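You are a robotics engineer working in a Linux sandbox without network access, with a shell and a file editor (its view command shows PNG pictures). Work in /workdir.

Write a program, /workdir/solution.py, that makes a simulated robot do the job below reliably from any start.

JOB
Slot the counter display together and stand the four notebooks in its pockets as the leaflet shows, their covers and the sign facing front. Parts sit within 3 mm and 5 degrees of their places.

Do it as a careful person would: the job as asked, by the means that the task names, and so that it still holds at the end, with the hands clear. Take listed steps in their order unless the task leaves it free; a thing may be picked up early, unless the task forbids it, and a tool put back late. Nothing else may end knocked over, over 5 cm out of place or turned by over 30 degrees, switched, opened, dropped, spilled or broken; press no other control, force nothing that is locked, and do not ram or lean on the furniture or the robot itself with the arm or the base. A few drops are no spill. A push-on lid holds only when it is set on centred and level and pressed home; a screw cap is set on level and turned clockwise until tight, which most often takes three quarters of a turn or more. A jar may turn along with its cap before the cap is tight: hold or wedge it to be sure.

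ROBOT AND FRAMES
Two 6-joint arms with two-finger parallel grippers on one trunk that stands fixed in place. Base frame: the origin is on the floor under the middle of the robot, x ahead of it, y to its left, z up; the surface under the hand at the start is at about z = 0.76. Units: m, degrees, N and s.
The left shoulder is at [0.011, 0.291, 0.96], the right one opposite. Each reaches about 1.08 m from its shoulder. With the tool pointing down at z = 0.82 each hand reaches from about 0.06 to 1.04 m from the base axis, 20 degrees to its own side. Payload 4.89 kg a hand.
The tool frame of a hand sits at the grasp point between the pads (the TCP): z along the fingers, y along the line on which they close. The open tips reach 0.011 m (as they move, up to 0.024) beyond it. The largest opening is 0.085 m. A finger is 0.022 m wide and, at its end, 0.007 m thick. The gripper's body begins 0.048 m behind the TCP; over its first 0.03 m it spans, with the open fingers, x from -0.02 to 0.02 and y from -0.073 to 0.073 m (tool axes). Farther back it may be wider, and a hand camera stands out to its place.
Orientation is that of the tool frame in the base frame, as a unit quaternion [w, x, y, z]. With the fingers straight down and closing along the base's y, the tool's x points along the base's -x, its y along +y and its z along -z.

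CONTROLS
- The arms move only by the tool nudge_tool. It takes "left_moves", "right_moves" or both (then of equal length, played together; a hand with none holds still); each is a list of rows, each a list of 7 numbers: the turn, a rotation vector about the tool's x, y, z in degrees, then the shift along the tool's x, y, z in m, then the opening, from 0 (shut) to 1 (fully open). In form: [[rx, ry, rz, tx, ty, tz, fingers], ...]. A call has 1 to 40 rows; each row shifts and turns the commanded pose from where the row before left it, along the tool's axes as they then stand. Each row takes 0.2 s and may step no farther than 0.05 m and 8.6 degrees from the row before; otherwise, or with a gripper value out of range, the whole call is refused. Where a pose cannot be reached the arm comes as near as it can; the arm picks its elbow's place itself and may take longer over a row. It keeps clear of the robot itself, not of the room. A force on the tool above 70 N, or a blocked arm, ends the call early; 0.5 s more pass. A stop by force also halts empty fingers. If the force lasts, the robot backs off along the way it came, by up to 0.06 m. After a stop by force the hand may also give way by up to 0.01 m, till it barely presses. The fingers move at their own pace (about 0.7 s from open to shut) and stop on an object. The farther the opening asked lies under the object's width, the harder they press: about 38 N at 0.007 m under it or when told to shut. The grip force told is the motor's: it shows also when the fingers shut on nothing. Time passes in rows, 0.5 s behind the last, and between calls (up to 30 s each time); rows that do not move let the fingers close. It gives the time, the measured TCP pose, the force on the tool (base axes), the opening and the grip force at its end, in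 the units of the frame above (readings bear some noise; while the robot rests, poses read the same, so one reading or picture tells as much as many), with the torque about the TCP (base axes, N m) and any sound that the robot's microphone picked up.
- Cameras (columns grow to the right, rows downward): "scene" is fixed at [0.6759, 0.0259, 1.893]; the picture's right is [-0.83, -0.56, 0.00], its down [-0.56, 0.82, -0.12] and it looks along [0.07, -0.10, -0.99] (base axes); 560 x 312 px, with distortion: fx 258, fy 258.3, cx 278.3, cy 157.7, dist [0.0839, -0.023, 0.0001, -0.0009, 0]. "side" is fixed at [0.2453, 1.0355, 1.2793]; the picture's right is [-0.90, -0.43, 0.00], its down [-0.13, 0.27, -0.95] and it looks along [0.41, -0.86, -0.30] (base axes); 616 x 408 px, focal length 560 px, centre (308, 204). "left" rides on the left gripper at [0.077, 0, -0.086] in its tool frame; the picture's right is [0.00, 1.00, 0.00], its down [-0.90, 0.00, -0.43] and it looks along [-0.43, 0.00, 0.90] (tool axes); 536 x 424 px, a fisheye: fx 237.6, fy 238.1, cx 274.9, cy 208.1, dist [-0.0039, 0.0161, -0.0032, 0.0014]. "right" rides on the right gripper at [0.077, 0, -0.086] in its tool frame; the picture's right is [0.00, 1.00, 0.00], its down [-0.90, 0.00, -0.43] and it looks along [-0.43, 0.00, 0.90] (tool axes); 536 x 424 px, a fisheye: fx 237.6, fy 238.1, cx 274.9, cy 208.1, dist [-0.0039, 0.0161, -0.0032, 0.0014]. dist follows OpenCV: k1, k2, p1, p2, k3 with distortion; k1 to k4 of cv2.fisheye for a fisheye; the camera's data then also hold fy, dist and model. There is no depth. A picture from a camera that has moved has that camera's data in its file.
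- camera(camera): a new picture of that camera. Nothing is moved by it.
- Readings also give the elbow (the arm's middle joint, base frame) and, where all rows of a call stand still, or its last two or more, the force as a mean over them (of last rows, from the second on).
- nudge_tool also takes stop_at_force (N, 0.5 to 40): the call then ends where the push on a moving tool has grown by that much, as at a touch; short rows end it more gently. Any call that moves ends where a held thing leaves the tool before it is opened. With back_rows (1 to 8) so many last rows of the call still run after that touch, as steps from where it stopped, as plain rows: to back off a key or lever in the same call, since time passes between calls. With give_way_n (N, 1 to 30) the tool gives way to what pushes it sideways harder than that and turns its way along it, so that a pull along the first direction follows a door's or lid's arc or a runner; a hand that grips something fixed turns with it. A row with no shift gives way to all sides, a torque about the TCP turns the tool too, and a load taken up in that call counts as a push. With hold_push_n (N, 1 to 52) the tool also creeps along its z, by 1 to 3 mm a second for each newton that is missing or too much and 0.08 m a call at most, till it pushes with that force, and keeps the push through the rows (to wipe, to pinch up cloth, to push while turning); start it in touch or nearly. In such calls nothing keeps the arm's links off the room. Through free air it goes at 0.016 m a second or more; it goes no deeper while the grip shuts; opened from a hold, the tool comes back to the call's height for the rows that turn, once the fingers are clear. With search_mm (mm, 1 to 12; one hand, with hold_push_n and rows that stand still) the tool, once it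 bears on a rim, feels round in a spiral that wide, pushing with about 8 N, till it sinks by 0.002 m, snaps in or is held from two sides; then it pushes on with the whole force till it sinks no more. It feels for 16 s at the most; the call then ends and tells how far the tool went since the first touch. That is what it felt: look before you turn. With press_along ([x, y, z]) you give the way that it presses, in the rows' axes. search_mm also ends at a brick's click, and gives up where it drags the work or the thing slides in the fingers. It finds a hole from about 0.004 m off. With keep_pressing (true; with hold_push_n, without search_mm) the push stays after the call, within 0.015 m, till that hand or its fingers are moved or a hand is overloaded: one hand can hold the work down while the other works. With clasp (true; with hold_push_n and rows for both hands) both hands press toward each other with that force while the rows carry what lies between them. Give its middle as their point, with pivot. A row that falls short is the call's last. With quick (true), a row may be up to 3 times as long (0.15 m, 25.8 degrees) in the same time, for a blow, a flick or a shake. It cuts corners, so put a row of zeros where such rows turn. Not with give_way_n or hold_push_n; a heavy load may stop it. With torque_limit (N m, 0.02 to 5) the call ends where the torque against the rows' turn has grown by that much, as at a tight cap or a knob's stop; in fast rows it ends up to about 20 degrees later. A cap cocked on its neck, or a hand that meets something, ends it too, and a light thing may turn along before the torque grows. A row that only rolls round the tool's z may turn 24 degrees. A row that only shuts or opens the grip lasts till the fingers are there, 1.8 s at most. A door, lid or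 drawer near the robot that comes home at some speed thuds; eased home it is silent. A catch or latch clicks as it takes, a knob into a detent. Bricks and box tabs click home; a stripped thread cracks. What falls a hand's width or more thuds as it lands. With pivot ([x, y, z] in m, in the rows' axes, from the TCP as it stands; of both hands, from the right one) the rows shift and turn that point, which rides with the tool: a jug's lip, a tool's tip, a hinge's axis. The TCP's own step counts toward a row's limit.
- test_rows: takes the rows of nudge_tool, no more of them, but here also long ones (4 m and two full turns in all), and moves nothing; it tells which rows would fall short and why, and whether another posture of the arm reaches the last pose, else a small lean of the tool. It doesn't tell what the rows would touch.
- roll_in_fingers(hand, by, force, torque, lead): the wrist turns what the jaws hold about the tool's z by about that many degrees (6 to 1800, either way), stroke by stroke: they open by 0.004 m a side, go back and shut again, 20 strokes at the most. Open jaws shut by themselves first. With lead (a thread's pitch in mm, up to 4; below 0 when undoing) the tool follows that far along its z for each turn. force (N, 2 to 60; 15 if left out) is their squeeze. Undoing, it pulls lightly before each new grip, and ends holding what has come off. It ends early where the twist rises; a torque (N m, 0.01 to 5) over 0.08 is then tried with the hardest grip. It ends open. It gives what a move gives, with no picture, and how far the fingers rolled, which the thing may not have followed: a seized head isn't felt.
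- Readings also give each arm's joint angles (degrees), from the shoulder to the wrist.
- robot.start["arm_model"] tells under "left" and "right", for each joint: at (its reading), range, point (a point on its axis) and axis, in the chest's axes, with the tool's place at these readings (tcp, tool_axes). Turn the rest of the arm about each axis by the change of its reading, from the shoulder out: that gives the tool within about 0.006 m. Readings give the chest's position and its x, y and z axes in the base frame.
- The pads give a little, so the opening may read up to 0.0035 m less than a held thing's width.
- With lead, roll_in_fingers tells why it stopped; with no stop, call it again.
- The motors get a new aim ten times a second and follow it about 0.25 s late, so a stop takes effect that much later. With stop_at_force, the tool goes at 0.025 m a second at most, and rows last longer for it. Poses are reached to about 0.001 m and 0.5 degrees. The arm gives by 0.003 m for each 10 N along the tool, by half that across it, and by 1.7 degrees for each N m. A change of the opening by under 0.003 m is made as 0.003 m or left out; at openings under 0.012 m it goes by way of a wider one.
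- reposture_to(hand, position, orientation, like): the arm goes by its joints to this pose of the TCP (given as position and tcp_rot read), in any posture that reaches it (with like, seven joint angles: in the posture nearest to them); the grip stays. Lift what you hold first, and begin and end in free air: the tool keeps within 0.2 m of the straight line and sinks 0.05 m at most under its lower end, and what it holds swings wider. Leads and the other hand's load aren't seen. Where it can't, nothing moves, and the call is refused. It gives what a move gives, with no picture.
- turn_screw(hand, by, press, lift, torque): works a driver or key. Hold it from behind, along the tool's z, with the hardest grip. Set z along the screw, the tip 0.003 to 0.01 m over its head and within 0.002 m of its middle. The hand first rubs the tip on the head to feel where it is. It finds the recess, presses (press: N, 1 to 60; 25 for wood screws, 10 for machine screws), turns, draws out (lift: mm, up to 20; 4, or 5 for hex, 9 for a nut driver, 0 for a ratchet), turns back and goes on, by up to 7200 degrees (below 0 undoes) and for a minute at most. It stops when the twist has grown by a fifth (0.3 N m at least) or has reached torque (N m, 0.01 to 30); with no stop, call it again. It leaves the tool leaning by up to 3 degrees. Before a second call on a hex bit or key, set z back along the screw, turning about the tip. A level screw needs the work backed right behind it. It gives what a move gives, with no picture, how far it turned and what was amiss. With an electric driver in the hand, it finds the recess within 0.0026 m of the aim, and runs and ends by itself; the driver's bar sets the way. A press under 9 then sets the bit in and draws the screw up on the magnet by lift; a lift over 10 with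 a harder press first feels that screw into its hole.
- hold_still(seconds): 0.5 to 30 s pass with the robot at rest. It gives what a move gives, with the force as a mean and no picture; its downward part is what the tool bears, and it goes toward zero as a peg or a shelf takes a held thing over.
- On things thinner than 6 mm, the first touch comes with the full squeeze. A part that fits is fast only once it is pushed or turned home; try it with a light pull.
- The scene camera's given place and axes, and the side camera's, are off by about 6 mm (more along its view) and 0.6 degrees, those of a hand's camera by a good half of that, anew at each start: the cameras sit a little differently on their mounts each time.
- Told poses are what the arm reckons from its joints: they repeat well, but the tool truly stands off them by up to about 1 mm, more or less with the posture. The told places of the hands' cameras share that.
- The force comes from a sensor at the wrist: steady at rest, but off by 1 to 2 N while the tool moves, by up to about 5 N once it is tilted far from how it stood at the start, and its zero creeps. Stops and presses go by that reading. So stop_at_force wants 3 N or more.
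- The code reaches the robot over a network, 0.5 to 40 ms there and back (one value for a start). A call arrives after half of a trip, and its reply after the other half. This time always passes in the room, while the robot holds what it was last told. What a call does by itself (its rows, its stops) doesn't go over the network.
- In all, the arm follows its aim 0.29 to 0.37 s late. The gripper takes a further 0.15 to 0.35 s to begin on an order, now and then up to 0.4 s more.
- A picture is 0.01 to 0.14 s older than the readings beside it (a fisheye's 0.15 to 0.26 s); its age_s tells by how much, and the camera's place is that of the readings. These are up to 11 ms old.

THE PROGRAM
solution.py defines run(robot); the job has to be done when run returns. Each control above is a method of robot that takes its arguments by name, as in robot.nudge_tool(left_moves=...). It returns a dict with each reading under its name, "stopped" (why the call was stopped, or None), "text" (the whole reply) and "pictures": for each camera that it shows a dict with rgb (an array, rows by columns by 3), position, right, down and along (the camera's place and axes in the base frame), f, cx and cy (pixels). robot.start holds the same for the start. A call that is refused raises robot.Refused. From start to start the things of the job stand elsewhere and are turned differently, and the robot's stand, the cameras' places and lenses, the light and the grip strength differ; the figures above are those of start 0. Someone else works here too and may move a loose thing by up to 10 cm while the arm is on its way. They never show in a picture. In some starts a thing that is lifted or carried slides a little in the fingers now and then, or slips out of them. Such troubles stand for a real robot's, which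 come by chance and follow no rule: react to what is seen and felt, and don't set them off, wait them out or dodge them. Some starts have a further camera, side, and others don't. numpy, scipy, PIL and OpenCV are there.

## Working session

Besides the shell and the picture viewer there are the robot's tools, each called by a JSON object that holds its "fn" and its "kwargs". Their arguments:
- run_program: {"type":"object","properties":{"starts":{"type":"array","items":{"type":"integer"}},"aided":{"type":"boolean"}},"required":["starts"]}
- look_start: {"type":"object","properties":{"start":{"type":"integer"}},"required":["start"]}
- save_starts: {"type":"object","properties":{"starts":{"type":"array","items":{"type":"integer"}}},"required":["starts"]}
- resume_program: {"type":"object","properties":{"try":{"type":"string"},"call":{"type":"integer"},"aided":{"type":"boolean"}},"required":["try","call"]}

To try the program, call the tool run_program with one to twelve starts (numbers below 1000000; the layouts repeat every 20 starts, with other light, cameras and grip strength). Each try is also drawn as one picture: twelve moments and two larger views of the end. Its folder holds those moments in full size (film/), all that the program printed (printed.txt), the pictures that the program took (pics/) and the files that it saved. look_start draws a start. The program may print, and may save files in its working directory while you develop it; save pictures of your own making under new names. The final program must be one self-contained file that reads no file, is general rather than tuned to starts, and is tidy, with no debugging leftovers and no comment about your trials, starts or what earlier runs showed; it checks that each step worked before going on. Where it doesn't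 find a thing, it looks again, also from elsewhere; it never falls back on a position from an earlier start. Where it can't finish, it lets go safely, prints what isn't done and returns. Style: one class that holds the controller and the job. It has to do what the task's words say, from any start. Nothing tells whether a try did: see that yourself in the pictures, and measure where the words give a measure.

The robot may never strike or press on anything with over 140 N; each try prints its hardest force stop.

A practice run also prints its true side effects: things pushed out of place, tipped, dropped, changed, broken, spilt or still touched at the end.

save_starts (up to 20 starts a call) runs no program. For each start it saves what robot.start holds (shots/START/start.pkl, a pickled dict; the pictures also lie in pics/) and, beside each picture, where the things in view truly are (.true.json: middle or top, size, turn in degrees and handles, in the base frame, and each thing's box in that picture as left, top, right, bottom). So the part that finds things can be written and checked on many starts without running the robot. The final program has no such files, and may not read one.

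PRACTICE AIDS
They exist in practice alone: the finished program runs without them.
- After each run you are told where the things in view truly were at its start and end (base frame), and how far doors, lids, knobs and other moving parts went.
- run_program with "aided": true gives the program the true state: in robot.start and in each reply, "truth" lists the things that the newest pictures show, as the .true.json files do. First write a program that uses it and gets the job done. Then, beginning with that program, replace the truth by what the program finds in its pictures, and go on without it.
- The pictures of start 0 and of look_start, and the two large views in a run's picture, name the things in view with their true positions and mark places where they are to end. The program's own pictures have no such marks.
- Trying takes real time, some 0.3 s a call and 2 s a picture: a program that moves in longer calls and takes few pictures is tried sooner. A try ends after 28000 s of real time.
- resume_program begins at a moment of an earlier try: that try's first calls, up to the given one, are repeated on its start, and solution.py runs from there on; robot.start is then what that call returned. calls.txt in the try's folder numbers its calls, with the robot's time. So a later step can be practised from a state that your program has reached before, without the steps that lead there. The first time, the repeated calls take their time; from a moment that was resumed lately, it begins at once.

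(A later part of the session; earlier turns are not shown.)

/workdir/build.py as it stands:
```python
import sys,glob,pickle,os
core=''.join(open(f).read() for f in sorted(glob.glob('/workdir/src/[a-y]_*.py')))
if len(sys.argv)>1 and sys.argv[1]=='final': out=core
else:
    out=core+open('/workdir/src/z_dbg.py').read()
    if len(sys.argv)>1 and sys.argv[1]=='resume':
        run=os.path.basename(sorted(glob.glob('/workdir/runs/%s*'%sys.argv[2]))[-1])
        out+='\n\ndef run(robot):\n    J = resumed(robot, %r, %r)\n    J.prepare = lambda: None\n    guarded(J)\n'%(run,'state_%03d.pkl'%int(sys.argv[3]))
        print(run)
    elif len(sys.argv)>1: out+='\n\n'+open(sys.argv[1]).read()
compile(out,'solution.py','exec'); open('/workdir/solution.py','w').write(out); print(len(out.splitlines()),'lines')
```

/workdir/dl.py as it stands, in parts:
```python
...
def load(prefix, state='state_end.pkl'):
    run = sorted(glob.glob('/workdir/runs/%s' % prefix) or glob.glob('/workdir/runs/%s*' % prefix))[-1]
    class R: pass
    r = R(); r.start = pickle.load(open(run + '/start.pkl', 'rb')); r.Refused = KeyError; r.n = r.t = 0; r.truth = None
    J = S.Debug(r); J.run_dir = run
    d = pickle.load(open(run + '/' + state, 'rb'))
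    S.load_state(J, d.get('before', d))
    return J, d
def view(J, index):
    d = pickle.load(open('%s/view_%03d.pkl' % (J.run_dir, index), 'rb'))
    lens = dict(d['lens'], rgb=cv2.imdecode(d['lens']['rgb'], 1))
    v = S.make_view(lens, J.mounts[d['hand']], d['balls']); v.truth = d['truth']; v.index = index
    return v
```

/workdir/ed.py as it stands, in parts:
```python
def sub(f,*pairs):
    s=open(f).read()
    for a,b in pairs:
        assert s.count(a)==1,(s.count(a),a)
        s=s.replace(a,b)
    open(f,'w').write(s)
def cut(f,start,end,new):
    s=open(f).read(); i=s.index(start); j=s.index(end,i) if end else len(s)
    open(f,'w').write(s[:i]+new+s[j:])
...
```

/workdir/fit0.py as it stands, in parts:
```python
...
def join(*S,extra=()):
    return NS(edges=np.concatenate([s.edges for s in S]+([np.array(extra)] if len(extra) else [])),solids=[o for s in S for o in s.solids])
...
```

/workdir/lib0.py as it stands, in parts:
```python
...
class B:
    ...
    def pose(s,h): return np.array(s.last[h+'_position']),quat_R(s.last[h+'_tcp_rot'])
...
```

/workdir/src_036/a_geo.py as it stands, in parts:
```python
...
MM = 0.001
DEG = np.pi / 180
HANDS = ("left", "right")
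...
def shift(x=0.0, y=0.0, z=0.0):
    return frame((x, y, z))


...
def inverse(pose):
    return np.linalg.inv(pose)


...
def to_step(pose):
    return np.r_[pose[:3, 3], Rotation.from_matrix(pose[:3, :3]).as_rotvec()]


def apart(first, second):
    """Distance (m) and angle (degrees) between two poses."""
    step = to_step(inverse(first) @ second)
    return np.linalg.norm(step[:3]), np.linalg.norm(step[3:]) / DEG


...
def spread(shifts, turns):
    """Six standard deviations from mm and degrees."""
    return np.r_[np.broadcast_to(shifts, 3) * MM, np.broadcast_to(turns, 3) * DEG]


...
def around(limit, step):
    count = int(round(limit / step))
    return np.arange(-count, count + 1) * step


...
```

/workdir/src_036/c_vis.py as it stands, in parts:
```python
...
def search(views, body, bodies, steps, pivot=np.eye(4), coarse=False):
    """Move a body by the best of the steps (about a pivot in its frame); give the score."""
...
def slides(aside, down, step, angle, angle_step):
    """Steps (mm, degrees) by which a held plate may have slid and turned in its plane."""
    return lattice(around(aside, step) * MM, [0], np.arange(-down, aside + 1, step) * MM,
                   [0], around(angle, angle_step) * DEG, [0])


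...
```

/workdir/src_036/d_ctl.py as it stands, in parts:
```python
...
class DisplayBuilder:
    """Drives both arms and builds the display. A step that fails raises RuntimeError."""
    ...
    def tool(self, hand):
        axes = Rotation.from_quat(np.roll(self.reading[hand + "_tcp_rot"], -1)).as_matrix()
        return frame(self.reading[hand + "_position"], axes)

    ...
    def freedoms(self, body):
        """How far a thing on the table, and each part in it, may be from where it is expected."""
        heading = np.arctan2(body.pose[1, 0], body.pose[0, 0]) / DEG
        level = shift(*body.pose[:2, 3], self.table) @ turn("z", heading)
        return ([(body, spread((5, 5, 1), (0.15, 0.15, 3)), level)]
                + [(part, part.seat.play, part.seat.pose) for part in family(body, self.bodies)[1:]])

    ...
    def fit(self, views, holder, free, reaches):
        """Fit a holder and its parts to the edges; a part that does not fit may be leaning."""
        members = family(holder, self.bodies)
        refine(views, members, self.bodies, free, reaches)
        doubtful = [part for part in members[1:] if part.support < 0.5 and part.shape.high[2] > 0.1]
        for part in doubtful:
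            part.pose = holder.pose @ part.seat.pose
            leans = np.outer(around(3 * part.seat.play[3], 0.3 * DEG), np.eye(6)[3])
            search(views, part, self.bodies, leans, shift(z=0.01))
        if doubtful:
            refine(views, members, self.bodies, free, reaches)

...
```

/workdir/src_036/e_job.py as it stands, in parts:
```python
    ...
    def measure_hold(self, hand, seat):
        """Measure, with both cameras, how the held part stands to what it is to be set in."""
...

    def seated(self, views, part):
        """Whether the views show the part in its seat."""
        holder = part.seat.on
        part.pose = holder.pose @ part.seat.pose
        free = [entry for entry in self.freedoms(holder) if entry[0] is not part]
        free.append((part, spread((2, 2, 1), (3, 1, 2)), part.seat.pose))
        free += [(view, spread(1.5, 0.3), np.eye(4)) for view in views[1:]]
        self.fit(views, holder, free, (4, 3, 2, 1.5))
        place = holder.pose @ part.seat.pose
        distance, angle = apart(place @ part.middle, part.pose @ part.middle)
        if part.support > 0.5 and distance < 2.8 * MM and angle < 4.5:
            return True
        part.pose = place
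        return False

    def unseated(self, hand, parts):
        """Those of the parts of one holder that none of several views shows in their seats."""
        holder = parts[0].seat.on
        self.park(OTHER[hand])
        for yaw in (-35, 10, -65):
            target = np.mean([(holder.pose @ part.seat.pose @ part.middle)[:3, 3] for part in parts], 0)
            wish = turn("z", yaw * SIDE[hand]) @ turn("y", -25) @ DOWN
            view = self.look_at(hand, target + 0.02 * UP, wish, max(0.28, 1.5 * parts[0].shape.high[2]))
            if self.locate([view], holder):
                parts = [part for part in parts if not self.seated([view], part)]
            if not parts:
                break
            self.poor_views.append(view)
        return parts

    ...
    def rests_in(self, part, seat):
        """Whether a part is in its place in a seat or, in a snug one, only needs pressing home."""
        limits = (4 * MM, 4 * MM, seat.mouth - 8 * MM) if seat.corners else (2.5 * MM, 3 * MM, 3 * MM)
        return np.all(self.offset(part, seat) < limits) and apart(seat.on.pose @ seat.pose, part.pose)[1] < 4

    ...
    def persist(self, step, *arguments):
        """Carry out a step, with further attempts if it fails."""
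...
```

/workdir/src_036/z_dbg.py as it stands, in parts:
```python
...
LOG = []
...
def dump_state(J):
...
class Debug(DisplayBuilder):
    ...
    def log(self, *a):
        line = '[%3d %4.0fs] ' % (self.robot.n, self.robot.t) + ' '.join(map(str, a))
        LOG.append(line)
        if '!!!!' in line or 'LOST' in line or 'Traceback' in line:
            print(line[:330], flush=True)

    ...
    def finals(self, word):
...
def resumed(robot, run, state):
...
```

```bash
cd /workdir && python3 build.py && cat lg.sh && cat dl.py
```

```text
2577 lines
#!/bin/bash
# lg.sh RUN FROM TO [pattern]: log lines between two calls
awk -v a=$2 -v b=$3 '{n=substr($0,2,4)+0} n>=a && n<=b' /workdir/runs/$1/log.txt | grep -E "${4:-.}" | sed -E 's/ +/ /g; s/\[ /[/g; s/ \]/]/g' | cut -c1-${W:-230}
import sys, pickle, glob, numpy as np, cv2, importlib.util
spec = importlib.util.spec_from_file_location('sol', '/workdir/solution.py'); S = importlib.util.module_from_spec(spec); spec.loader.exec_module(S)
def load(prefix, state='state_end.pkl'):
    run = sorted(glob.glob('/workdir/runs/%s' % prefix) or glob.glob('/workdir/runs/%s*' % prefix))[-1]
    class R: pass
    r = R(); r.start = pickle.load(open(run + '/start.pkl', 'rb')); r.Refused = KeyError; r.n = r.t = 0; r.truth = None
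    J = S.Debug(r); J.run_dir = run
    d = pickle.load(open(run + '/' + state, 'rb'))
    S.load_state(J, d.get('before', d))
    return J, d
def view(J, index):
    d = pickle.load(open('%s/view_%03d.pkl' % (J.run_dir, index), 'rb'))
    lens = dict(d['lens'], rgb=cv2.imdecode(d['lens']['rgb'], 1))
    v = S.make_view(lens, J.mounts[d['hand']], d['balls']); v.truth = d['truth']; v.index = index
    return v
```

{"fn": "run_program", "kwargs": {"starts": [100], "aided": true}}

```text
start 100: the program ran to its end; ended at 1112 s after 417 calls; force stops 0; side effects: none; picture: runs/038_start100/film.png
truly, at the start (base frame, m): plywood cheek middle [0.843, -0.259, 0.816], turned -106.0 degrees; plywood cheek middle [0.832, -0.298, 0.816], turned -106.0 degrees; plywood cheek middle [0.82, -0.336, 0.816], turned -106.0 degrees; low cross panel middle [0.751, 0.201, 0.795], turned -62.0 degrees; medium cross panel middle [0.795, 0.224, 0.808], turned -62.0 degrees; tall cross panel middle [0.839, 0.247, 0.82], turned -62.0 degrees; display sign middle [0.881, 0.269, 0.881], turned -62.0 degrees; green display notebook middle [0.722, -0.474, 0.841], turned -103.0 degrees; purple display notebook middle [0.77, -0.485, 0.841], turned -103.0 degrees; red display notebook middle [0.819, -0.496, 0.841], turned -103.0 degrees; orange display notebook middle [0.868, -0.507, 0.841], turned -103.0 degrees; notebook holder middle [0.795, -0.49, 0.781], turned -103.0 degrees; cheek holder middle [0.832, -0.298, 0.773], turned -106.0 degrees; panel holder middle [0.817, 0.235, 0.775], turned -62.0 degrees
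truly, at the end (base frame, m): plywood cheek middle [0.85, 0.022, 0.812], turned -90.0 degrees; plywood cheek middle [0.85, -0.081, 0.812], turned -90.0 degrees; plywood cheek middle [0.85, -0.184, 0.812], turned -90.0 degrees; low cross panel middle [0.818, -0.081, 0.808], turned -90.0 degrees; medium cross panel middle [0.834, -0.081, 0.82], turned -90.0 degrees; tall cross panel middle [0.85, -0.081, 0.833], turned -90.0 degrees; display sign middle [0.88, -0.081, 0.893], turned -90.0 degrees; green display notebook middle [0.827, -0.133, 0.853], turned -90.0 degrees; purple display notebook middle [0.842, -0.134, 0.883], turned -90.0 degrees; red display notebook middle [0.825, -0.028, 0.853], turned -90.0 degrees; orange display notebook middle [0.84, -0.029, 0.883], turned -90.0 degrees
The display is complete.
```

```bash
cd /workdir && W=200 ./lg.sh 038_start100 195 240 && ls runs/038_start100/ | grep -E "hold|state" | tr '\n' ' ' | cut -c1-1500; cat x27.py; cat x30.py
```

```text
[197 512s] way left medium panel z [-0. -0.21 -0.98] y [0. 0.98 -0.21] tip [-16. 112.47 99.9] room [30. 30. 12.68]
[199 518s] way right medium panel z [-0. 0.21 -0.98] y [0. 0.98 0.21] tip [-16. -112.47 99.9] room [30. 30. 12.59]
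[205 536s] send left 19 {'stop_at_force': 40} err [-0.39 -0.46 -8.62] [0.2 -0.16 -0.12] F [-1.9 1.2 14.4] gap 0.0 []
[205 536s] send right 19 {'stop_at_force': 40} err [0.21 3.29 -8.01] [-0.61 -0.47 -0.19] F [-3. 1.7 15.5] gap 0.0 []
[205 536s] press [0. 0. -9.] [-0.19 -0.81] left -0.2 d [0.4 1.34] F [-1.9 1.2 14.4] right -0.8 d [-0.21 1.54] F [-3. 1.7 15.5] 
[207 541s] === MOVE tall panel to base left x -110 z 3 lean 45 flip 0 cost 1.85
[212 558s] locate panel rack True agree [0.82 0.71] sup [0.79 0.75 0.79] moved [-0.29 -0.3 -0.19] [0.02 -0.09 -0.01] vs truth [-0.97 0.22 -1.13] yaw -0.4 tilt 0 case 32
[215 567s] locate panel rack True agree [0.87 0.7] sup [0.78 0.84 0.77] moved [1.22 -0.1 -0.4] [-0.09 0.13 -0.22] vs truth [-0.46 -0.93 -1.53] yaw -0.6 tilt 0 case 33
[218 572s] grip left x -110 z 3 lean 45 flip 0 gap 3.9 force 35.6 final True
[224 591s] hold tall panel vs seat [-1.16 -0.11 116.28] [0.04 -0.09 0.17] | in hand [-1.27 -0.36 0.39] [0.01 -0.08 0.05] | holder [-0.1 -0.22 0.38] [0.09 0.03 -0.02] sup 0.91 0.75 case 34
[227 595s] hold tall panel vs seat [-0.03 0.3 74.14] [-0.03 -0.34 0.05] | in hand [0.02 -0.06 -0.42] [-0.04 -0.25 -0.04] | holder [0.13 0.02 -0.07] [0. -0.03 0.08] sup 0.83 0.77 case 35
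[228 598s] lower 4 vs seat [0.38 0.59 61.82] [0.02 -0.59 0.15] dF [1.1 -0.2 2.]
[229 604s] lower 13 vs seat [0.17 -0.31 4.19] [-0.16 -0.26 0.17] dF [-0.7 -1.3 -6.6]
[233 616s] way left tall panel z [-0. -0.21 -0.98] y [-0. 0.98 -0.21] tip [-0. 112.47 124.9] room [30. 30. 24.01]
[237 627s] way right tall panel z [-0. 0.21 -0.98] y [-0. 0.98 0.21] tip [-0. -112.47 124.9] room [30. 30. 23.95]
case_014_hold.pkl case_015_hold.pkl case_018_hold.pkl case_019_hold.pkl case_022_hold.pkl case_023_hold.pkl case_026_hold.pkl case_027_hold.pkl case_030_hold.pkl case_031_hold.pkl case_034_hold.pkl case_035_hold.pkl case_038_hold.pkl case_039_hold.pkl case_043_hold.pkl case_044_hold.pkl case_048_hold.pkl case_049_hold.pkl case_053_hold.pkl case_054_hold.pkl case_058_hold.pkl case_059_hold.pkl state_041.pkl state_075.pkl state_106.pkl state_137.pkl state_173.pkl state_207.pkl state_244.pkl state_272.pkl state_299.pkl state_326.pkl state_353.pkl state_391.pkl state_end.pkl 
def run(robot):
    J = resumed(robot, RUN, 'state_%03d.pkl' % CALL)
    part = [p for p in J.parts if p.name == NAME][0]
    try:
        plan = J.plan_tipping(part, part.home)
        J.tip_up(part, plan)
        J.draw_out(plan.hand, part.home)
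        J.log('held', bool(J.holding()))
    except Exception:
        J.log(traceback.format_exc()[-200:])
    for c in ('left', 'right'):
        J.look(c)
    J.log('end', J.where(part))
    print('\n'.join(l[:230] for l in LOG))
    open('log.txt', 'w').write('\n'.join(LOG) + '\n')

CHANCE = 0.45


class Dropper(Debug):
    fuse, phase = None, None

    def move(self, part, seat):
        if not hasattr(part, 'drawn') and seat is part.home:
            part.drawn = True
            self.fuse = self.rng.choice(['lift', 'carry', 'carry', 'hover']) if self.rng.random() < CHANCE else None
            self.share = dict(lift=self.rng.uniform(0.85, 1), carry=self.rng.uniform(0.1, 0.9), hover=self.rng.uniform(0.8, 1)).get(self.fuse)
        return super().move(part, seat)

    def lift(self, hand, rise, **options):
        self.phase = 'lift'
        super().lift(hand, rise, **options)

    def insert(self, hand, seat):
        self.phase = 'carry'
        super().insert(hand, seat)

    def send(self, paths, **options):
        hand, phase, self.phase = self.holding(), self.phase, None
        if self.fuse and hand in paths and phase == ('lift' if self.fuse == 'lift' else 'carry'):
            poses, part = paths[hand], self.held[hand].part
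            k = max(1, int(self.share * (len(poses) - 2)))
            super().send({hand: poses[:k]}, **options)
            self.log('!!! DROP', part.name, self.fuse, '%.2f' % self.share, (inverse(self.base.pose) @ part.pose @ part.middle)[:3, 3] / MM)
            self.fuse = None
            self.set_fingers(hand, 0.02)
            self.set_fingers(hand, 0.0)
            return 'a held thing left the tool'
        return super().send(paths, **options)

    def build(self):
        self.prepare()
        for part in self.parts:
            try:
                detour = self.plan_detour(part)
                if detour.mover:
                    self.persist(self.move, detour.mover, detour.seat)
                self.persist(self.move, part, part.home)
                part.done = True
            except self.troubles as trouble:
                self.log('!!! LOST', part.name, repr(trouble))
                self.withdraw()
                if part.on is not self.base and 'cheek' in part.name or 'base' in repr(trouble):
                    return
        if all(part.done for part in self.parts):
            self.settle()


def run(robot):
    pickle.dump({k: v for k, v in robot.start.items()}, open('start.pkl', 'wb'))
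    J = Dropper(Spy(robot))
    J.rng = np.random.default_rng(int(abs(robot.start['pictures']['scene']['position'][0]) * 1e5))
    guarded(J)
```

```bash
cd /workdir && cat > x31.py <<'EOF'
def run(robot):
    J = resumed(robot, '038_start100', 'case_035_hold.pkl')
    J.reading = robot.start
    J.aim = {h: J.tool(h) for h in HANDS}
    part = J.held['left'].part
    part.pose = J.tool('left') @ J.held['left'].pose
    try:
        J.measure_hold('left', part.home)
        hold = J.held['left']
        J.log('turned', apart(hold.grasp, inverse(hold.pose)))
        pickle.dump(dump_state(J), open('state_000.pkl', 'wb'))
        J.persist(J.move, part, part.home)
    except Exception:
        J.log(traceback.format_exc()[-300:])
    J.finals('final')
    print('\n'.join(l[:230] for l in LOG))
    open('log.txt', 'w').write('\n'.join(LOG) + '\n')
EOF
python3 build.py x31.py
```

```text
2596 lines
```

{"fn": "resume_program", "kwargs": {"try": "037_start100", "call": 222, "aided": true}}

```text
start 100: the program ran to its end; ended at 695 s after 50 calls; force stops 0; side effects: none; picture: runs/039_start100/film.png
truly, at the start (base frame, m): plywood cheek middle [0.843, -0.259, 0.816], turned -106.0 degrees; plywood cheek middle [0.832, -0.298, 0.816], turned -106.0 degrees; plywood cheek middle [0.82, -0.336, 0.816], turned -106.0 degrees; low cross panel middle [0.751, 0.201, 0.795], turned -62.0 degrees; medium cross panel middle [0.795, 0.224, 0.808], turned -62.0 degrees; tall cross panel middle [0.839, 0.247, 0.82], turned -62.0 degrees; display sign middle [0.881, 0.269, 0.881], turned -62.0 degrees; green display notebook middle [0.722, -0.474, 0.841], turned -103.0 degrees; purple display notebook middle [0.77, -0.485, 0.841], turned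 -103.0 degrees; red display notebook middle [0.819, -0.496, 0.841], turned -103.0 degrees; orange display notebook middle [0.868, -0.507, 0.841], turned -103.0 degrees; notebook holder middle [0.795, -0.49, 0.781], turned -103.0 degrees; cheek holder middle [0.832, -0.298, 0.773], turned -106.0 degrees; panel holder middle [0.817, 0.235, 0.775], turned -62.0 degrees
truly, at the end (base frame, m): plywood cheek middle [0.85, 0.022, 0.812], turned -90.0 degrees; plywood cheek middle [0.85, -0.081, 0.812], turned -90.0 degrees; plywood cheek middle [0.85, -0.184, 0.812], turned -90.0 degrees; low cross panel middle [0.818, -0.08, 0.808], turned -90.0 degrees; medium cross panel middle [0.834, -0.081, 0.82], turned -90.0 degrees; tall cross panel middle [0.85, -0.081, 0.833], turned -90.0 degrees; display sign middle [0.881, 0.269, 0.881], turned -62.0 degrees; green display notebook middle [0.722, -0.474, 0.841], turned -103.0 degrees; purple display notebook middle [0.77, -0.485, 0.841], turned -103.0 degrees; red display notebook middle [0.819, -0.496, 0.841], turned -103.0 degrees; orange display notebook middle [0.868, -0.507, 0.841], turned -103.0 degrees; cheek holder middle [0.832, -0.297, 0.773], turned -107.0 degrees; display base middle [0.85, -0.08, 0.785], turned -90.0 degrees; panel holder middle [0.817, 0.235, 0.775], turned -62.0 degrees; leaflet middle [1.099, -0.073, 0.893], turned -97.0 degrees; notebook holder middle [0.795, -0.49, 0.781], turned -103.0 degrees
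nel to base right x 0 z 3 lean -45 flip 0 cost 1.17
[  6  578s] !!! hand_over from left
[ 14  600s] sight True tall panel [0.38 1.66 0.41] [0.13 0.16 0.9 ] match 0.86 sup 0.88 vs truth [ 0.84  0.27 -1.06] yaw 1.0 tilt 7 case 3
[ 14  600s] take right faces F [ 0.4 -1.7  0.3] [ 0.6 -0.9 -3.4]
[ 18  612s] sight True tall panel [-0.67 -0.68 -0.02] [-0.03 -0.58 -0.33] match 0.80 sup 0.74 vs truth [-0.09  0.5  -0.  ] yaw 0.7 tilt 7 case 4
[ 21  618s] grip right x 0 z 3 lean -15 flip 1 gap 3.9 force 36.2 final True
[ 30  641s] hold tall panel vs seat [  1.6   -1.97 116.01] [-0.16  0.21 -0.36] | in hand [ 0.32 -0.53 -1.14] [-0.36  0.3  -0.3 ] | holder [ 1.    0.87 -0.92] [-0.02  0.04  0.14] sup 0.91 0.89 case 5
[ 33  645s] hold tall panel vs seat [ 0.53 -0.46 72.29] [ 0.06 -0.23  0.25] | in hand [ 0.19  0.6  -1.26] [0.33 0.07 0.02] | holder [-0.09  0.1  -0.03] [ 0.02 -0.03 -0.01] sup 0.81 0.85 case 6
[ 34  648s] lower 4 vs seat [ 1.54 -0.15 60.99] [ 0.06 -0.23  0.25] dF [-0.6  0.9  0.3]
[ 35  654s] lower 13 vs seat [1.29 0.4  5.18] [0.13 0.34 0.16] dF [ 0.7 -3.3  1.1]
[ 40  669s] way right tall panel z [-0.    0.21 -0.98] y [0.   0.98 0.21] tip [  -0.   -112.47  124.9 ] room [30.   30.   25.01]
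[ 42  676s] way left tall panel z [-0.   -0.21 -0.98] y [ 0.    0.98 -0.21] tip [ -0.   112.47 124.9 ] room [30.   30.   24.03]
[ 47  692s]   send right 13 {'stop_at_force': 40} err [-0.09  1.61 -8.57] [-0.34 -0.46 -0.18] F [-1.6 -0.3 14.7] gap 0.0  []
[ 47  692s]   send left 13 {'stop_at_force': 40} err [-0.77 -1.86 -8.67] [ 0.58 -0.4  -0.08] F [ 1.9 -0.2 14.1] gap 0.0  []
[ 47  692s] press [ 0.  0. -9.] [-0.14 -0.24] right -0.2 d [ 0.1  -0.22] F [-1.6 -0.3 14.7] left -0.1 d [ 0.77 -0.03] F [ 1.9 -0.2 14.1] 
[ 50  696s] final left cheek [ 0. -1.  0.] tilt 3 [0.764, 0.86]
[ 50  696s] final middle cheek [ 0. -1.  0.] tilt 2 [0.764, 0.86]
[ 50  696s] final right cheek [ 0. -1.  0.] tilt 2 [0.764, 0.86]
[ 50  696s] final low panel [0.  0.  0.5] tilt 1 [0.78, 0.835]
[ 50  696s] final medium panel [ 0. -1. -0.] tilt 1 [0.78, 0.86]
[ 50  696s] final tall panel [ 0.  -1.   0.5] tilt 1 [0.78, 0.886]
[ 50  696s] final green notebook [-103.75 -342.5   -12.  ] tilt 0 [0.768, 0.914]
[ 50  696s] final red notebook [-103.75 -445.5   -12.  ] tilt 0 [0.768, 0.914]
[ 50  696s] final purple notebook [ -71.75 -353.5   -42.  ] tilt 0 [0.768, 0.914]
[ 50  696s] final orange notebook [-119.75 -445.5   -42.  ] tilt 0 [0.768, 0.914]
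[ 50  696s] final sign [  1.  349.  -11.5] tilt 2 [0.768, 0.993]
```

```bash
cd /workdir && W=250 ./lg.sh 039_start100 0 14; cat t_show.py | head -40
```

```text
[2 0s] hold tall panel vs seat [-3.12 -0.33 70.38] [-0.26 2.18 0.07] | in hand [-15.05 -0.16 -14.18] [-0.04 9.18 -0.13] | holder [0.49 1.21 0.07] [-0.08 -0.04 -0.23] sup 0.87 0.71 case 1
[2 0s] turned (np.float64(0.0023221753007486054), np.float64(8.858172484492675))
[2 0s] === MOVE tall panel to base right x 0 z 3 lean -30 flip 1 cost 1.24
[6 578s] hold tall panel vs seat [0.19 -0.11 115.79] [0.08 -0.06 0.11] | in hand [0.14 -0.23 0.63] [-0.06 -0.04 -0.03] | holder [-0.13 -0.19 0.37] [0.03 0.04 -0.07] sup 0.89 0.72 case 2
[6 578s] !!! FAIL RuntimeError('the tall panel has turned in the fingers')
[6 578s] === MOVE tall panel to base right x 0 z 3 lean -45 flip 0 cost 1.17
[6 578s] !!! hand_over from left
[14 600s] sight True tall panel [0.38 1.66 0.41] [0.13 0.16 0.9] match 0.86 sup 0.88 vs truth [0.84 0.27 -1.06] yaw 1.0 tilt 7 case 3
[14 600s] take right faces F [0.4 -1.7 0.3] [0.6 -0.9 -3.4]
from dl import *
exec(open('devlib.py').read().split('def mosaic')[1].join(['def mosaic','']))
run,c=sys.argv[1].split(':')
f=glob.glob('runs/%s*/case_%03d_*.pkl'%(run,int(c)))[0]
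J,d=load(f.split('/')[1],f.split('/')[2]); S.load_state(J,d['after'])
ims=[]
for i in d['views']:
    v=view(J,i); im=v.lens['rgb'][...,::-1].copy()
    if len(sys.argv)>2:
        for b in J.bodies:
            if sys.argv[2] in b.name:
                for u in S.seen_edges(v,b,J.bodies)[1]: cv2.circle(im,tuple(np.round(u).astype(int)),0,(0,0,255))
    ims.append(im)
cv2.imwrite('v/show.png',mosaic(ims,2))
```

```bash
cd /workdir && cat src/c_vis.py | sed -n 1,260p
```

```text
# ---------------------------------------------------------------- pictures

def project(lens, points):
    """Pixels of points given in the axes of a fisheye camera."""
    radius = np.hypot(points[..., 0], points[..., 1]) + 1e-12
    angle = np.arctan2(radius, points[..., 2])
    square, k = angle * angle, lens["dist"]
    scale = angle * (1 + square * (k[0] + square * (k[1] + square * (k[2] + square * k[3])))) / radius
    return np.stack([lens["f"] * points[..., 0] * scale + lens["cx"],
                     lens["fy"] * points[..., 1] * scale + lens["cy"]], -1)


def in_picture(lens, pixels):
    rows, columns = lens["rgb"].shape[:2]
    x, y = pixels[..., 0], pixels[..., 1]
    return ((x > 4) & (x < columns - 5) & (y > 4) & (y < rows - 5)
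            & (np.hypot(x - lens["cx"], y - lens["cy"]) < 1.07 * lens["f"]))


def hidden(eye, points, bodies, balls):
    """Which points the bodies or the balls hide from the eye."""
    covered = np.zeros(len(points), bool)
    for body in bodies:
        local = inverse(body.pose)
        start = carry(local, eye)
        rays = carry(local, points) - start
        rays[np.abs(rays) < 1e-9] = 1e-9
        for block in body.shape.solids:
            near, far = (block.low + CELL - start) / rays, (block.high - CELL - start) / rays
            enter = np.maximum(np.minimum(near, far).max(1), 0)
            leave = np.minimum(np.maximum(near, far).min(1), 1)
            hit = np.nonzero(enter < leave)[0]
            if block.field is not None and len(hit):
                along = enter[hit, None] + (leave - enter)[hit, None] * np.linspace(0, 1, 24)
                depth = outline_distance(block, start[0] + along * rays[hit, :1],
                                         start[2] + along * rays[hit, 2:])
                hit = hit[(depth < -1.5 * CELL).any(1)]
            covered[hit] = True
    centres, radii = balls[:, :3] - eye, balls[:, 3]
    square = np.sum(centres ** 2, 1) - radii ** 2
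    centres, square = centres[square > 0], square[square > 0]
    free = np.nonzero(~covered)[0]
    lengths = np.linalg.norm(points[free] - eye, axis=1)
    along = unit(points[free] - eye) @ centres.T
    covered[free] = ((along > np.sqrt(square)) & (along < lengths[:, None])).any(1)
    return covered


# Hue (degrees) and saturation ranges after white balance.
TINTS = {"wood": (33, 15, 0.26, 0.68), "orange": (30, 14, 0.68, 1.1), "blue": (229, 20, 0.24, 1.1),
         "green": (126, 30, 0.24, 1.1), "purple": (317, 18, 0.32, 1.1), "red": (355, 14, 0.45, 1.1),
         "white": (0, 200, -0.1, 0.23)}
BINS = 8
GAMMA = 1.3


def warmth(balanced, pale):
    """How clearly each pixel is warmer than the pale pixels far around it, from 0 to 1."""
    red, green, blue = cv2.split(cv2.GaussianBlur(balanced, (0, 0), 1.3))
    level = np.clip(128 + 1000 * (red - blue) / (green + 0.01), 0, 255)
    neutral = 255 * (np.indices(pale[::8, ::8].shape).sum(0) % 2)
    usual = cv2.medianBlur(np.where(pale[::8, ::8], level[::8, ::8], neutral).astype(np.uint8), 27)
    return np.clip((level - cv2.resize(np.clip(usual, 90, 145), level.shape[::-1]) - 13) / 20, 0, 1)


def tint_maps(rgb):
    """How well each pixel matches each of the kit's colours."""
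    smooth = cv2.GaussianBlur(rgb.astype(np.float32), (0, 0), 0.6)
    _, saturation, value = cv2.split(cv2.cvtColor(smooth, cv2.COLOR_RGB2HSV))
    pale = (saturation < 0.25) & (value < 248)
    pale &= value >= 0.7 * np.percentile(value[pale], 95)
    white = np.median(smooth[pale], 0)
    hue, saturation, value = cv2.split(cv2.cvtColor(smooth / white, cv2.COLOR_RGB2HSV))
    maps = {}
    for name, (centre, width, least, most) in TINTS.items():
        off = np.abs((hue - centre + 180) % 360 - 180)
        floor = 0.35 if least < 0 else 0.12
        terms = ((width - off) / 6, (saturation - least) / 0.08, (most - saturation) / 0.08,
                 (value - floor) / 0.1)
        maps[name] = np.prod([np.clip(0.5 + term, 0, 1) for term in terms], 0)
    maps["cream"] = maps["white"] * warmth(smooth / white, maps["white"] > 0.8)
    maps["any"] = np.full_like(value, 0.5)
    return maps


def ridge_maps(rgb):
    """Edge strength from 0 to 1 for each direction: sharp, and widened for coarse searches."""
    smooth = cv2.GaussianBlur(rgb.astype(np.float32), (0, 0), 0.7)
    gx, gy = (cv2.Sobel(smooth, cv2.CV_32F, *order) / 8 for order in ((1, 0), (0, 1)))
    total = np.sqrt(np.sum(gx * gx + gy * gy, 2)) + 1e-6
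    sharp = []
    for angle in np.arange(BINS) * np.pi / BINS:
        across = np.linalg.norm(gx * np.float32(np.cos(angle)) + gy * np.float32(np.sin(angle)), axis=2)
        sharp.append(total ** 2 / (total ** 2 + 60) * (across / total) ** 6)
    wide = [cv2.GaussianBlur(cv2.dilate(layer, np.ones((3, 3))), (0, 0), 1.5) for layer in sharp]
    return np.stack(sharp), np.stack(wide)


def camera_pose(picture):
    u, _, v = np.linalg.svd(np.array([picture[key] for key in ("right", "down", "along")]).T)
    return frame(picture["position"], u @ v)


def make_view(picture, mount, balls):
    tints = tint_maps(picture["rgb"])
    return Record(lens=picture, told=camera_pose(picture), mount=mount, slack=np.eye(4), balls=balls,
                  image=picture["rgb"].astype(np.float32), names=list(tints),
                  tints=np.stack(list(tints.values())), ridges=ridge_maps(picture["rgb"]))


def eye_of(view):
    return view.told @ view.mount.pose @ view.slack


def family(body, bodies):
    return [body] + [other for other in bodies if other.on is body]


def relocate(body, pose, bodies):
    """Put a body, with all that stands on it, at a pose."""
    change = pose @ inverse(body.pose)
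    for member in family(body, bodies):
        member.pose = change @ member.pose


def seen_edges(view, body, bodies, limit=None):
    """Visible edge samples of a body: points, pixels, normals in the picture, and weights."""
    edges = body.shape.edges
    edges = edges[::1 + len(edges) // limit] if limit else edges
    eye = eye_of(view)
    points = carry(body.pose, edges[:, 0])
    way, first, second = (edges[:, i] @ body.pose[:3, :3].T for i in (1, 2, 3))
    toward = unit(eye[:3, 3] - points)
    facing = np.stack([np.sum(first * toward, 1), np.sum(second * toward, 1)])
    outline = facing.min(0) < 0
    pixels = project(view.lens, carry(inverse(eye), points))
    along = project(view.lens, carry(inverse(eye), points + MM * way)) - pixels
    length = np.linalg.norm(along, axis=1)
    distinct = facing[1] > -0.3 if body.shape.two_tone else outline | (facing.min(0) > 0.35)
    keep = (facing.max(0) > 0) & distinct & (length > 0.2) & in_picture(view.lens, pixels)
    keep[keep] = ~hidden(eye[:3, 3], points[keep], bodies, view.balls)
    normals = unit(along)[:, ::-1] * (1, -1)
    weights = np.where(outline | body.shape.two_tone, 1.0, 0.5) * np.minimum(length, 1.5)
    return points[keep], pixels[keep], normals[keep], weights[keep]


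def vagueness(view, body, bodies):
    """How uncertain a view would leave the place of a plate's foot within its plane (mm a pixel)."""
    points, pixels, normals, weights = seen_edges(view, body, bodies)
    steps = np.diag(spread(1, 1))[[0, 2, 4]]
    changes = inverse(eye_of(view)) @ body.pose @ to_pose(steps) @ inverse(body.pose)
    slopes = np.sum((project(view.lens, carry(changes, points)) - pixels) * normals, 2)
    return np.sqrt(np.trace(inverse((slopes * weights) @ slopes.T + 0.1 * np.eye(3))))


def seen_skin(view, body, bodies, limit):
    """Visible samples of a body's faces, with their colours and how squarely they show."""
    eye = eye_of(view)
    points = carry(body.pose, body.shape.skin[:, 0])
    normals = body.shape.skin[:, 1] @ body.pose[:3, :3].T
    facing = np.sum(normals * unit(eye[:3, 3] - points), 1)
    keep = np.nonzero((facing > 0.05) & ((points[:, 2] > TABLE + 3 * MM) | (normals[:, 2] > 0.7)))[0]
    stride = max(1.0, len(keep) / limit)
    keep = np.random.default_rng(0).permutation(keep)[:limit]
    keep = keep[~hidden(eye[:3, 3], points[keep], bodies, view.balls)]
    keep = keep[in_picture(view.lens, project(view.lens, carry(inverse(eye), points[keep])))]
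    return points[keep], body.shape.colours[keep], facing[keep] * stride


def look_up(view, maps, layers, points, changes):
    """Values of the maps at points, for each change of their pose."""
    pixels = project(view.lens, carry(inverse(eye_of(view)) @ changes, points))
    column = np.clip(pixels[..., 0] + 0.5, 0, maps.shape[2] - 1).astype(int)
    row = np.clip(pixels[..., 1] + 0.5, 0, maps.shape[1] - 1).astype(int)
    return maps[layers, row, column]


def agreement(views, members, bodies, changes, coarse=False):
    """How well colours and edges match, from 0 to 1, if the members are moved by each change."""
    sums = np.zeros((2, len(changes)))
    totals = np.full((2, 1), 1e-6)
    limit = (500 if coarse else 1600) // len(members)
    for view in views:
        for body in members:
            points, colours, weights = seen_skin(view, body, bodies, limit // 2)
            layers = np.array([view.names.index(colour) for colour in colours], int)
            sums[0] += look_up(view, view.tints, layers, points, changes) @ weights
            totals[0] += weights.sum()
            points, _, normals, weights = seen_edges(view, body, bodies, limit)
            weights = weights * (1 + len(body.shape.edges) // limit)
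            layers = np.round(np.arctan2(normals[:, 1], normals[:, 0]) / np.pi * BINS).astype(int)
            sums[1] += look_up(view, view.ridges[coarse], layers % BINS, points, changes) @ weights
            totals[1] += weights.sum()
    return sums / (totals + 10)


def search(views, body, bodies, steps, pivot=np.eye(4), coarse=False):
    """Move a body by the best of the steps (about a pivot in its frame); give the score."""
    centre = body.pose @ pivot
    changes = centre @ to_pose(steps) @ inverse(centre)
    scores = agreement(views, family(body, bodies), bodies, changes, coarse).mean(0)
    relocate(body, changes[scores.argmax()] @ body.pose, bodies)
    return scores.max()


def match_edges(view, body, bodies, reach):
    """Edge samples of a body with the places where the picture shows them."""
    points, pixels, normals, weights = seen_edges(view, body, bodies)
    if not len(points):
        return points, pixels, normals, weights, 0.0
    offsets = around(reach + 1, 0.25)
    lines = pixels[:, None] + offsets[:, None] * normals[:, None]
    profile = 0
    for aside in (-1, 0, 1):
        where = (lines + aside * normals[:, None, ::-1] * (1, -1)).astype(np.float32)
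        profile = profile + cv2.remap(view.image, where[..., 0], where[..., 1], cv2.INTER_CUBIC) / 3
    profile = 255 * (np.maximum(profile, 0) / 255) ** GAMMA
    slope = np.linalg.norm(profile[:, 4:] - profile[:, :-4], axis=2)
    offsets = offsets[2:-2]
    peaks = (slope[:, 1:-1] >= slope[:, :-2]) & (slope[:, 1:-1] > slope[:, 2:])
    merit = peaks * np.sqrt(slope[:, 1:-1]) * np.exp(-(offsets[1:-1] / reach) ** 2)
    best, rows = merit.argmax(1) + 1, np.arange(len(points))
    before, peak, after = (slope[rows, best + k] for k in (-1, 0, 1))
    found = offsets[best] + 0.125 * (before - after) / np.minimum(before - 2 * peak + after, -1e-6)
    strength = (merit.max(1) > 0) * peak ** 2 / (peak ** 2 + 100)
    return points, pixels + found[:, None] * normals, normals, weights * strength, weights.sum()


def refine(views, measured, bodies, free, reaches=(3, 2, 1.5, 1.5)):
    """Fit poses to the edges of the measured bodies.

    free lists (thing, spread, expected pose): a thing is a body (its pose is relative to what
    it stands on), a view (its camera's slack) or a camera mount. Each measured body is given
    its support, the share of its visible edges that the pictures bear out."""
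    column = {id(thing): 6 * i for i, (thing, _, _) in enumerate(free)}
    size = 6 * len(free)

    def rigid(gradient, points, pose):
        local, gradient = carry(inverse(pose), points), gradient @ pose[:3, :3]
        return np.hstack([gradient, np.cross(local, gradient)])

    def present(thing):
        if hasattr(thing, "slack"):
            return thing.slack
        return thing.pose if thing.on is None else inverse(thing.on.pose) @ thing.pose

    for reach in reaches:
        matches = []
        for view in views:
            for body in measured:
                points, *rest = match_edges(view, body, bodies, reach)
                matches.append((view, body, carry(inverse(body.pose), points), *rest))
        for _ in range(3):
            normal, pull = np.zeros((size, size)), np.zeros(size)
            tally = {id(body): np.zeros(2) for body in measured}
            for view, body, local, found, normals, weights, total in matches:
                eye, points = eye_of(view), carry(body.pose, local)
                probes = carry(inverse(eye), points + 1e-5 * np.eye(4, 3, -1)[:, None])
```

```bash
cd /workdir && ls runs/*/case_*_seated.pkl | cut -d/ -f2 | sort | uniq -c | awk '{printf "%s:%s ", $2,$1}'; cat t_stats.py; df -h . | tail -1
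```

```text
006_start9:4 011_start9:5 012_start9:6 013_start0:12 013_start2:13 013_start5:5 013_start8:12 015_start10:17 015_start11:5 015_start12:13 015_start3:11 015_start4:6 015_start6:12 015_start7:12 017_start10:12 017_start13:1 017_start14:12 017_start15:12 017_start16:14 017_start4:12 017_start6:13 017_start7:12 020_start17:3 020_start18:12 020_start4:3 020_start6:12 020_start7:12 023_start9:1 024_start1:12 024_start11:2 024_start13:8 024_start19:12 024_start3:8 027_start9:3 028_start21:13 028_start23:13 028_start24:12 028_start37:6 030_start40:8 030_start42:17 030_start43:9 038_start100:8 import glob,re,sys,numpy as np
pat=sys.argv[1:] or ['02']
names=['left cheek','middle cheek','right cheek','low panel','medium panel','tall panel','sign','green notebook','red notebook','purple notebook','orange notebook']
for d in sorted(sum([glob.glob('/workdir/runs/%s*/log.txt'%p) for p in pat],[])):
    L=open(d).read()
    row=[];worst=0
    for n in names:
        m=re.search(r'final %s \[(.*?)\] tilt (\S+)'%n,L)
        if not m: break
        v=np.array(m[1].split(),float); worst=max(worst,np.linalg.norm(v))
        row.append('%4.1f,%4.1f,%4.1f t%s'%(*v,m[2]) if np.abs(v).max()<9 else '      ---       ')
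    else:
        print(d.split('/')[-2].ljust(12),'%5.1f'%worst,'|'.join(row))
/dev/vda        252G  5.2G   76G   7% /
```

```bash
cd /workdir && cat > t_seat.py <<'EOF'
from dl import *
k,n=int(sys.argv[1]),int(sys.argv[2])
files=[f for p in sys.argv[3:] for f in sorted(glob.glob('runs/%s*/case_*_seated.pkl'%p))]
for f in files[k::n]:
    try: J,d=load(f.split('/')[1],f.split('/')[2])
    except Exception as e: print(f,'ERR',e); continue
    views=[view(J,i) for i in d['views']]
    part=[p for p in J.parts if p.name==d['body']][0]
    T=views[-1].truth
    if not T: continue
    J.robot.truth=T
    r=S.DisplayBuilder.seated(J,views,part)
    est=getattr(J,'last',None)
    key=part.name.split()
    t=[t for t in T if key[-1] in t['name'] and key[0] in t['name'] and 'holder' not in t['name']]
    place=part.seat.on.pose@part.seat.pose@part.middle
    off=(np.array(t[0]['centre'])-place[:3,3])/S.MM-(0,0,1.2) if t else np.full(3,np.nan)
    print(f.split('/')[1],f.split('/')[2][5:8],part.name,part.seat.on.name,len(views),'OK' if r else 'NO','true',off.round(1),'%.1f'%np.linalg.norm(off),'tilt',t and t[0].get('tilt'),'est',est,'sup %.2f'%part.support,flush=True)
EOF
cat > e1.py <<'EOF'
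from ed import *
cut(E,'    def seated(self, views, part):','    def unseated(','''    def seated(self, views, part):
        """Whether the views show the part in its seat; in a rack it may lean."""
        seat, holder = part.seat, part.seat.on
        part.pose = holder.pose @ seat.pose
        search(views, part, self.bodies, slides(0, 0, 1, 0, 1), shift(z=0.01))
        free = [entry for entry in self.freedoms(holder) if entry[0] is not part]
        free.append((part, spread((2, 2, 1), (3, 1, 2)), seat.pose))
        free += [(view, spread(1.5, 0.3), np.eye(4)) for view in views[1:]]
        self.fit(views, holder, free, (4, 3, 2, 1.5))
        place = holder.pose @ seat.pose
        distance, angle = apart(place @ part.middle, part.pose @ part.middle)
        self.last = to_step(inverse(place @ part.middle) @ part.pose @ part.middle) / spread(1, 1)
        near = distance < 2.8 * MM and angle < 4.5 if seat is part.home else self.rests_in(part, seat)
        if part.support > 0.5 and near:
            return True
        part.pose = place
        return False

''')
sub(E,('search(views, part, self.bodies, slides(0, 0, 1, 0, 1), shift(z=0.01))','search(views, part, self.bodies, leans(7), shift(z=0.01))'))
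sub(D,('''            leans = np.outer(around(3 * part.seat.play[3], 0.3 * DEG), np.eye(6)[3])
            search(views, part, self.bodies, leans, shift(z=0.01))''','''            search(views, part, self.bodies, leans(3 * part.seat.play[3] / DEG), shift(z=0.01))'''))
EOF
grep -n "def slides" -B3 -A14 src/*.py; grep -n "def around" -A5 src/a_geo.py; grep -n "def spread" -A5 src/a_geo.py
```

```text
src/c_vis.py-287-FREE_PLAY = spread((5, 3, 5), (3, 5, 3))
src/c_vis.py-288-
src/c_vis.py-289-
src/c_vis.py:290:def slides(aside, down, step, angle, angle_step):
src/c_vis.py-291-    """Steps (mm, degrees) by which a held plate may have slid and turned in its plane."""
src/c_vis.py-292-    return lattice(around(aside, step) * MM, [0], np.arange(-down, aside + 1, step) * MM,
src/c_vis.py-293-                   [0], around(angle, angle_step) * DEG, [0])
src/c_vis.py-294-
src/c_vis.py-295-
src/c_vis.py-296-SLIDES = ([], [slides(8, 40, 2, 6, 2), slides(3, 3, 1, 2, 0.5)],
src/c_vis.py-297-          [slides(16, 40, 4, 28, 2), slides(4, 4, 1, 2, 0.5)],
src/c_vis.py-298-          [slides(12, 36, 6, 120, 3), slides(6, 6, 1.5, 3, 0.5)])
src/c_vis.py-299-
src/c_vis.py-300-
src/c_vis.py-301-def jitter(chance, play, count):
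src/c_vis.py-302-    """Random steps, each along some of the six freedoms."""
src/c_vis.py-303-    return chance.normal(0, play, (count, 6)) * (chance.random((count, 6)) < 0.6)
src/c_vis.py-304-
98:def around(limit, step):
99-    count = int(round(limit / step))
100-    return np.arange(-count, count + 1) * step
101-
102-
103-def middles(low, high, step):
89:def spread(shifts, turns):
90-    """Six standard deviations from mm and degrees."""
91-    return np.r_[np.broadcast_to(shifts, 3) * MM, np.broadcast_to(turns, 3) * DEG]
92-
93-
94-def lattice(*axes):
```

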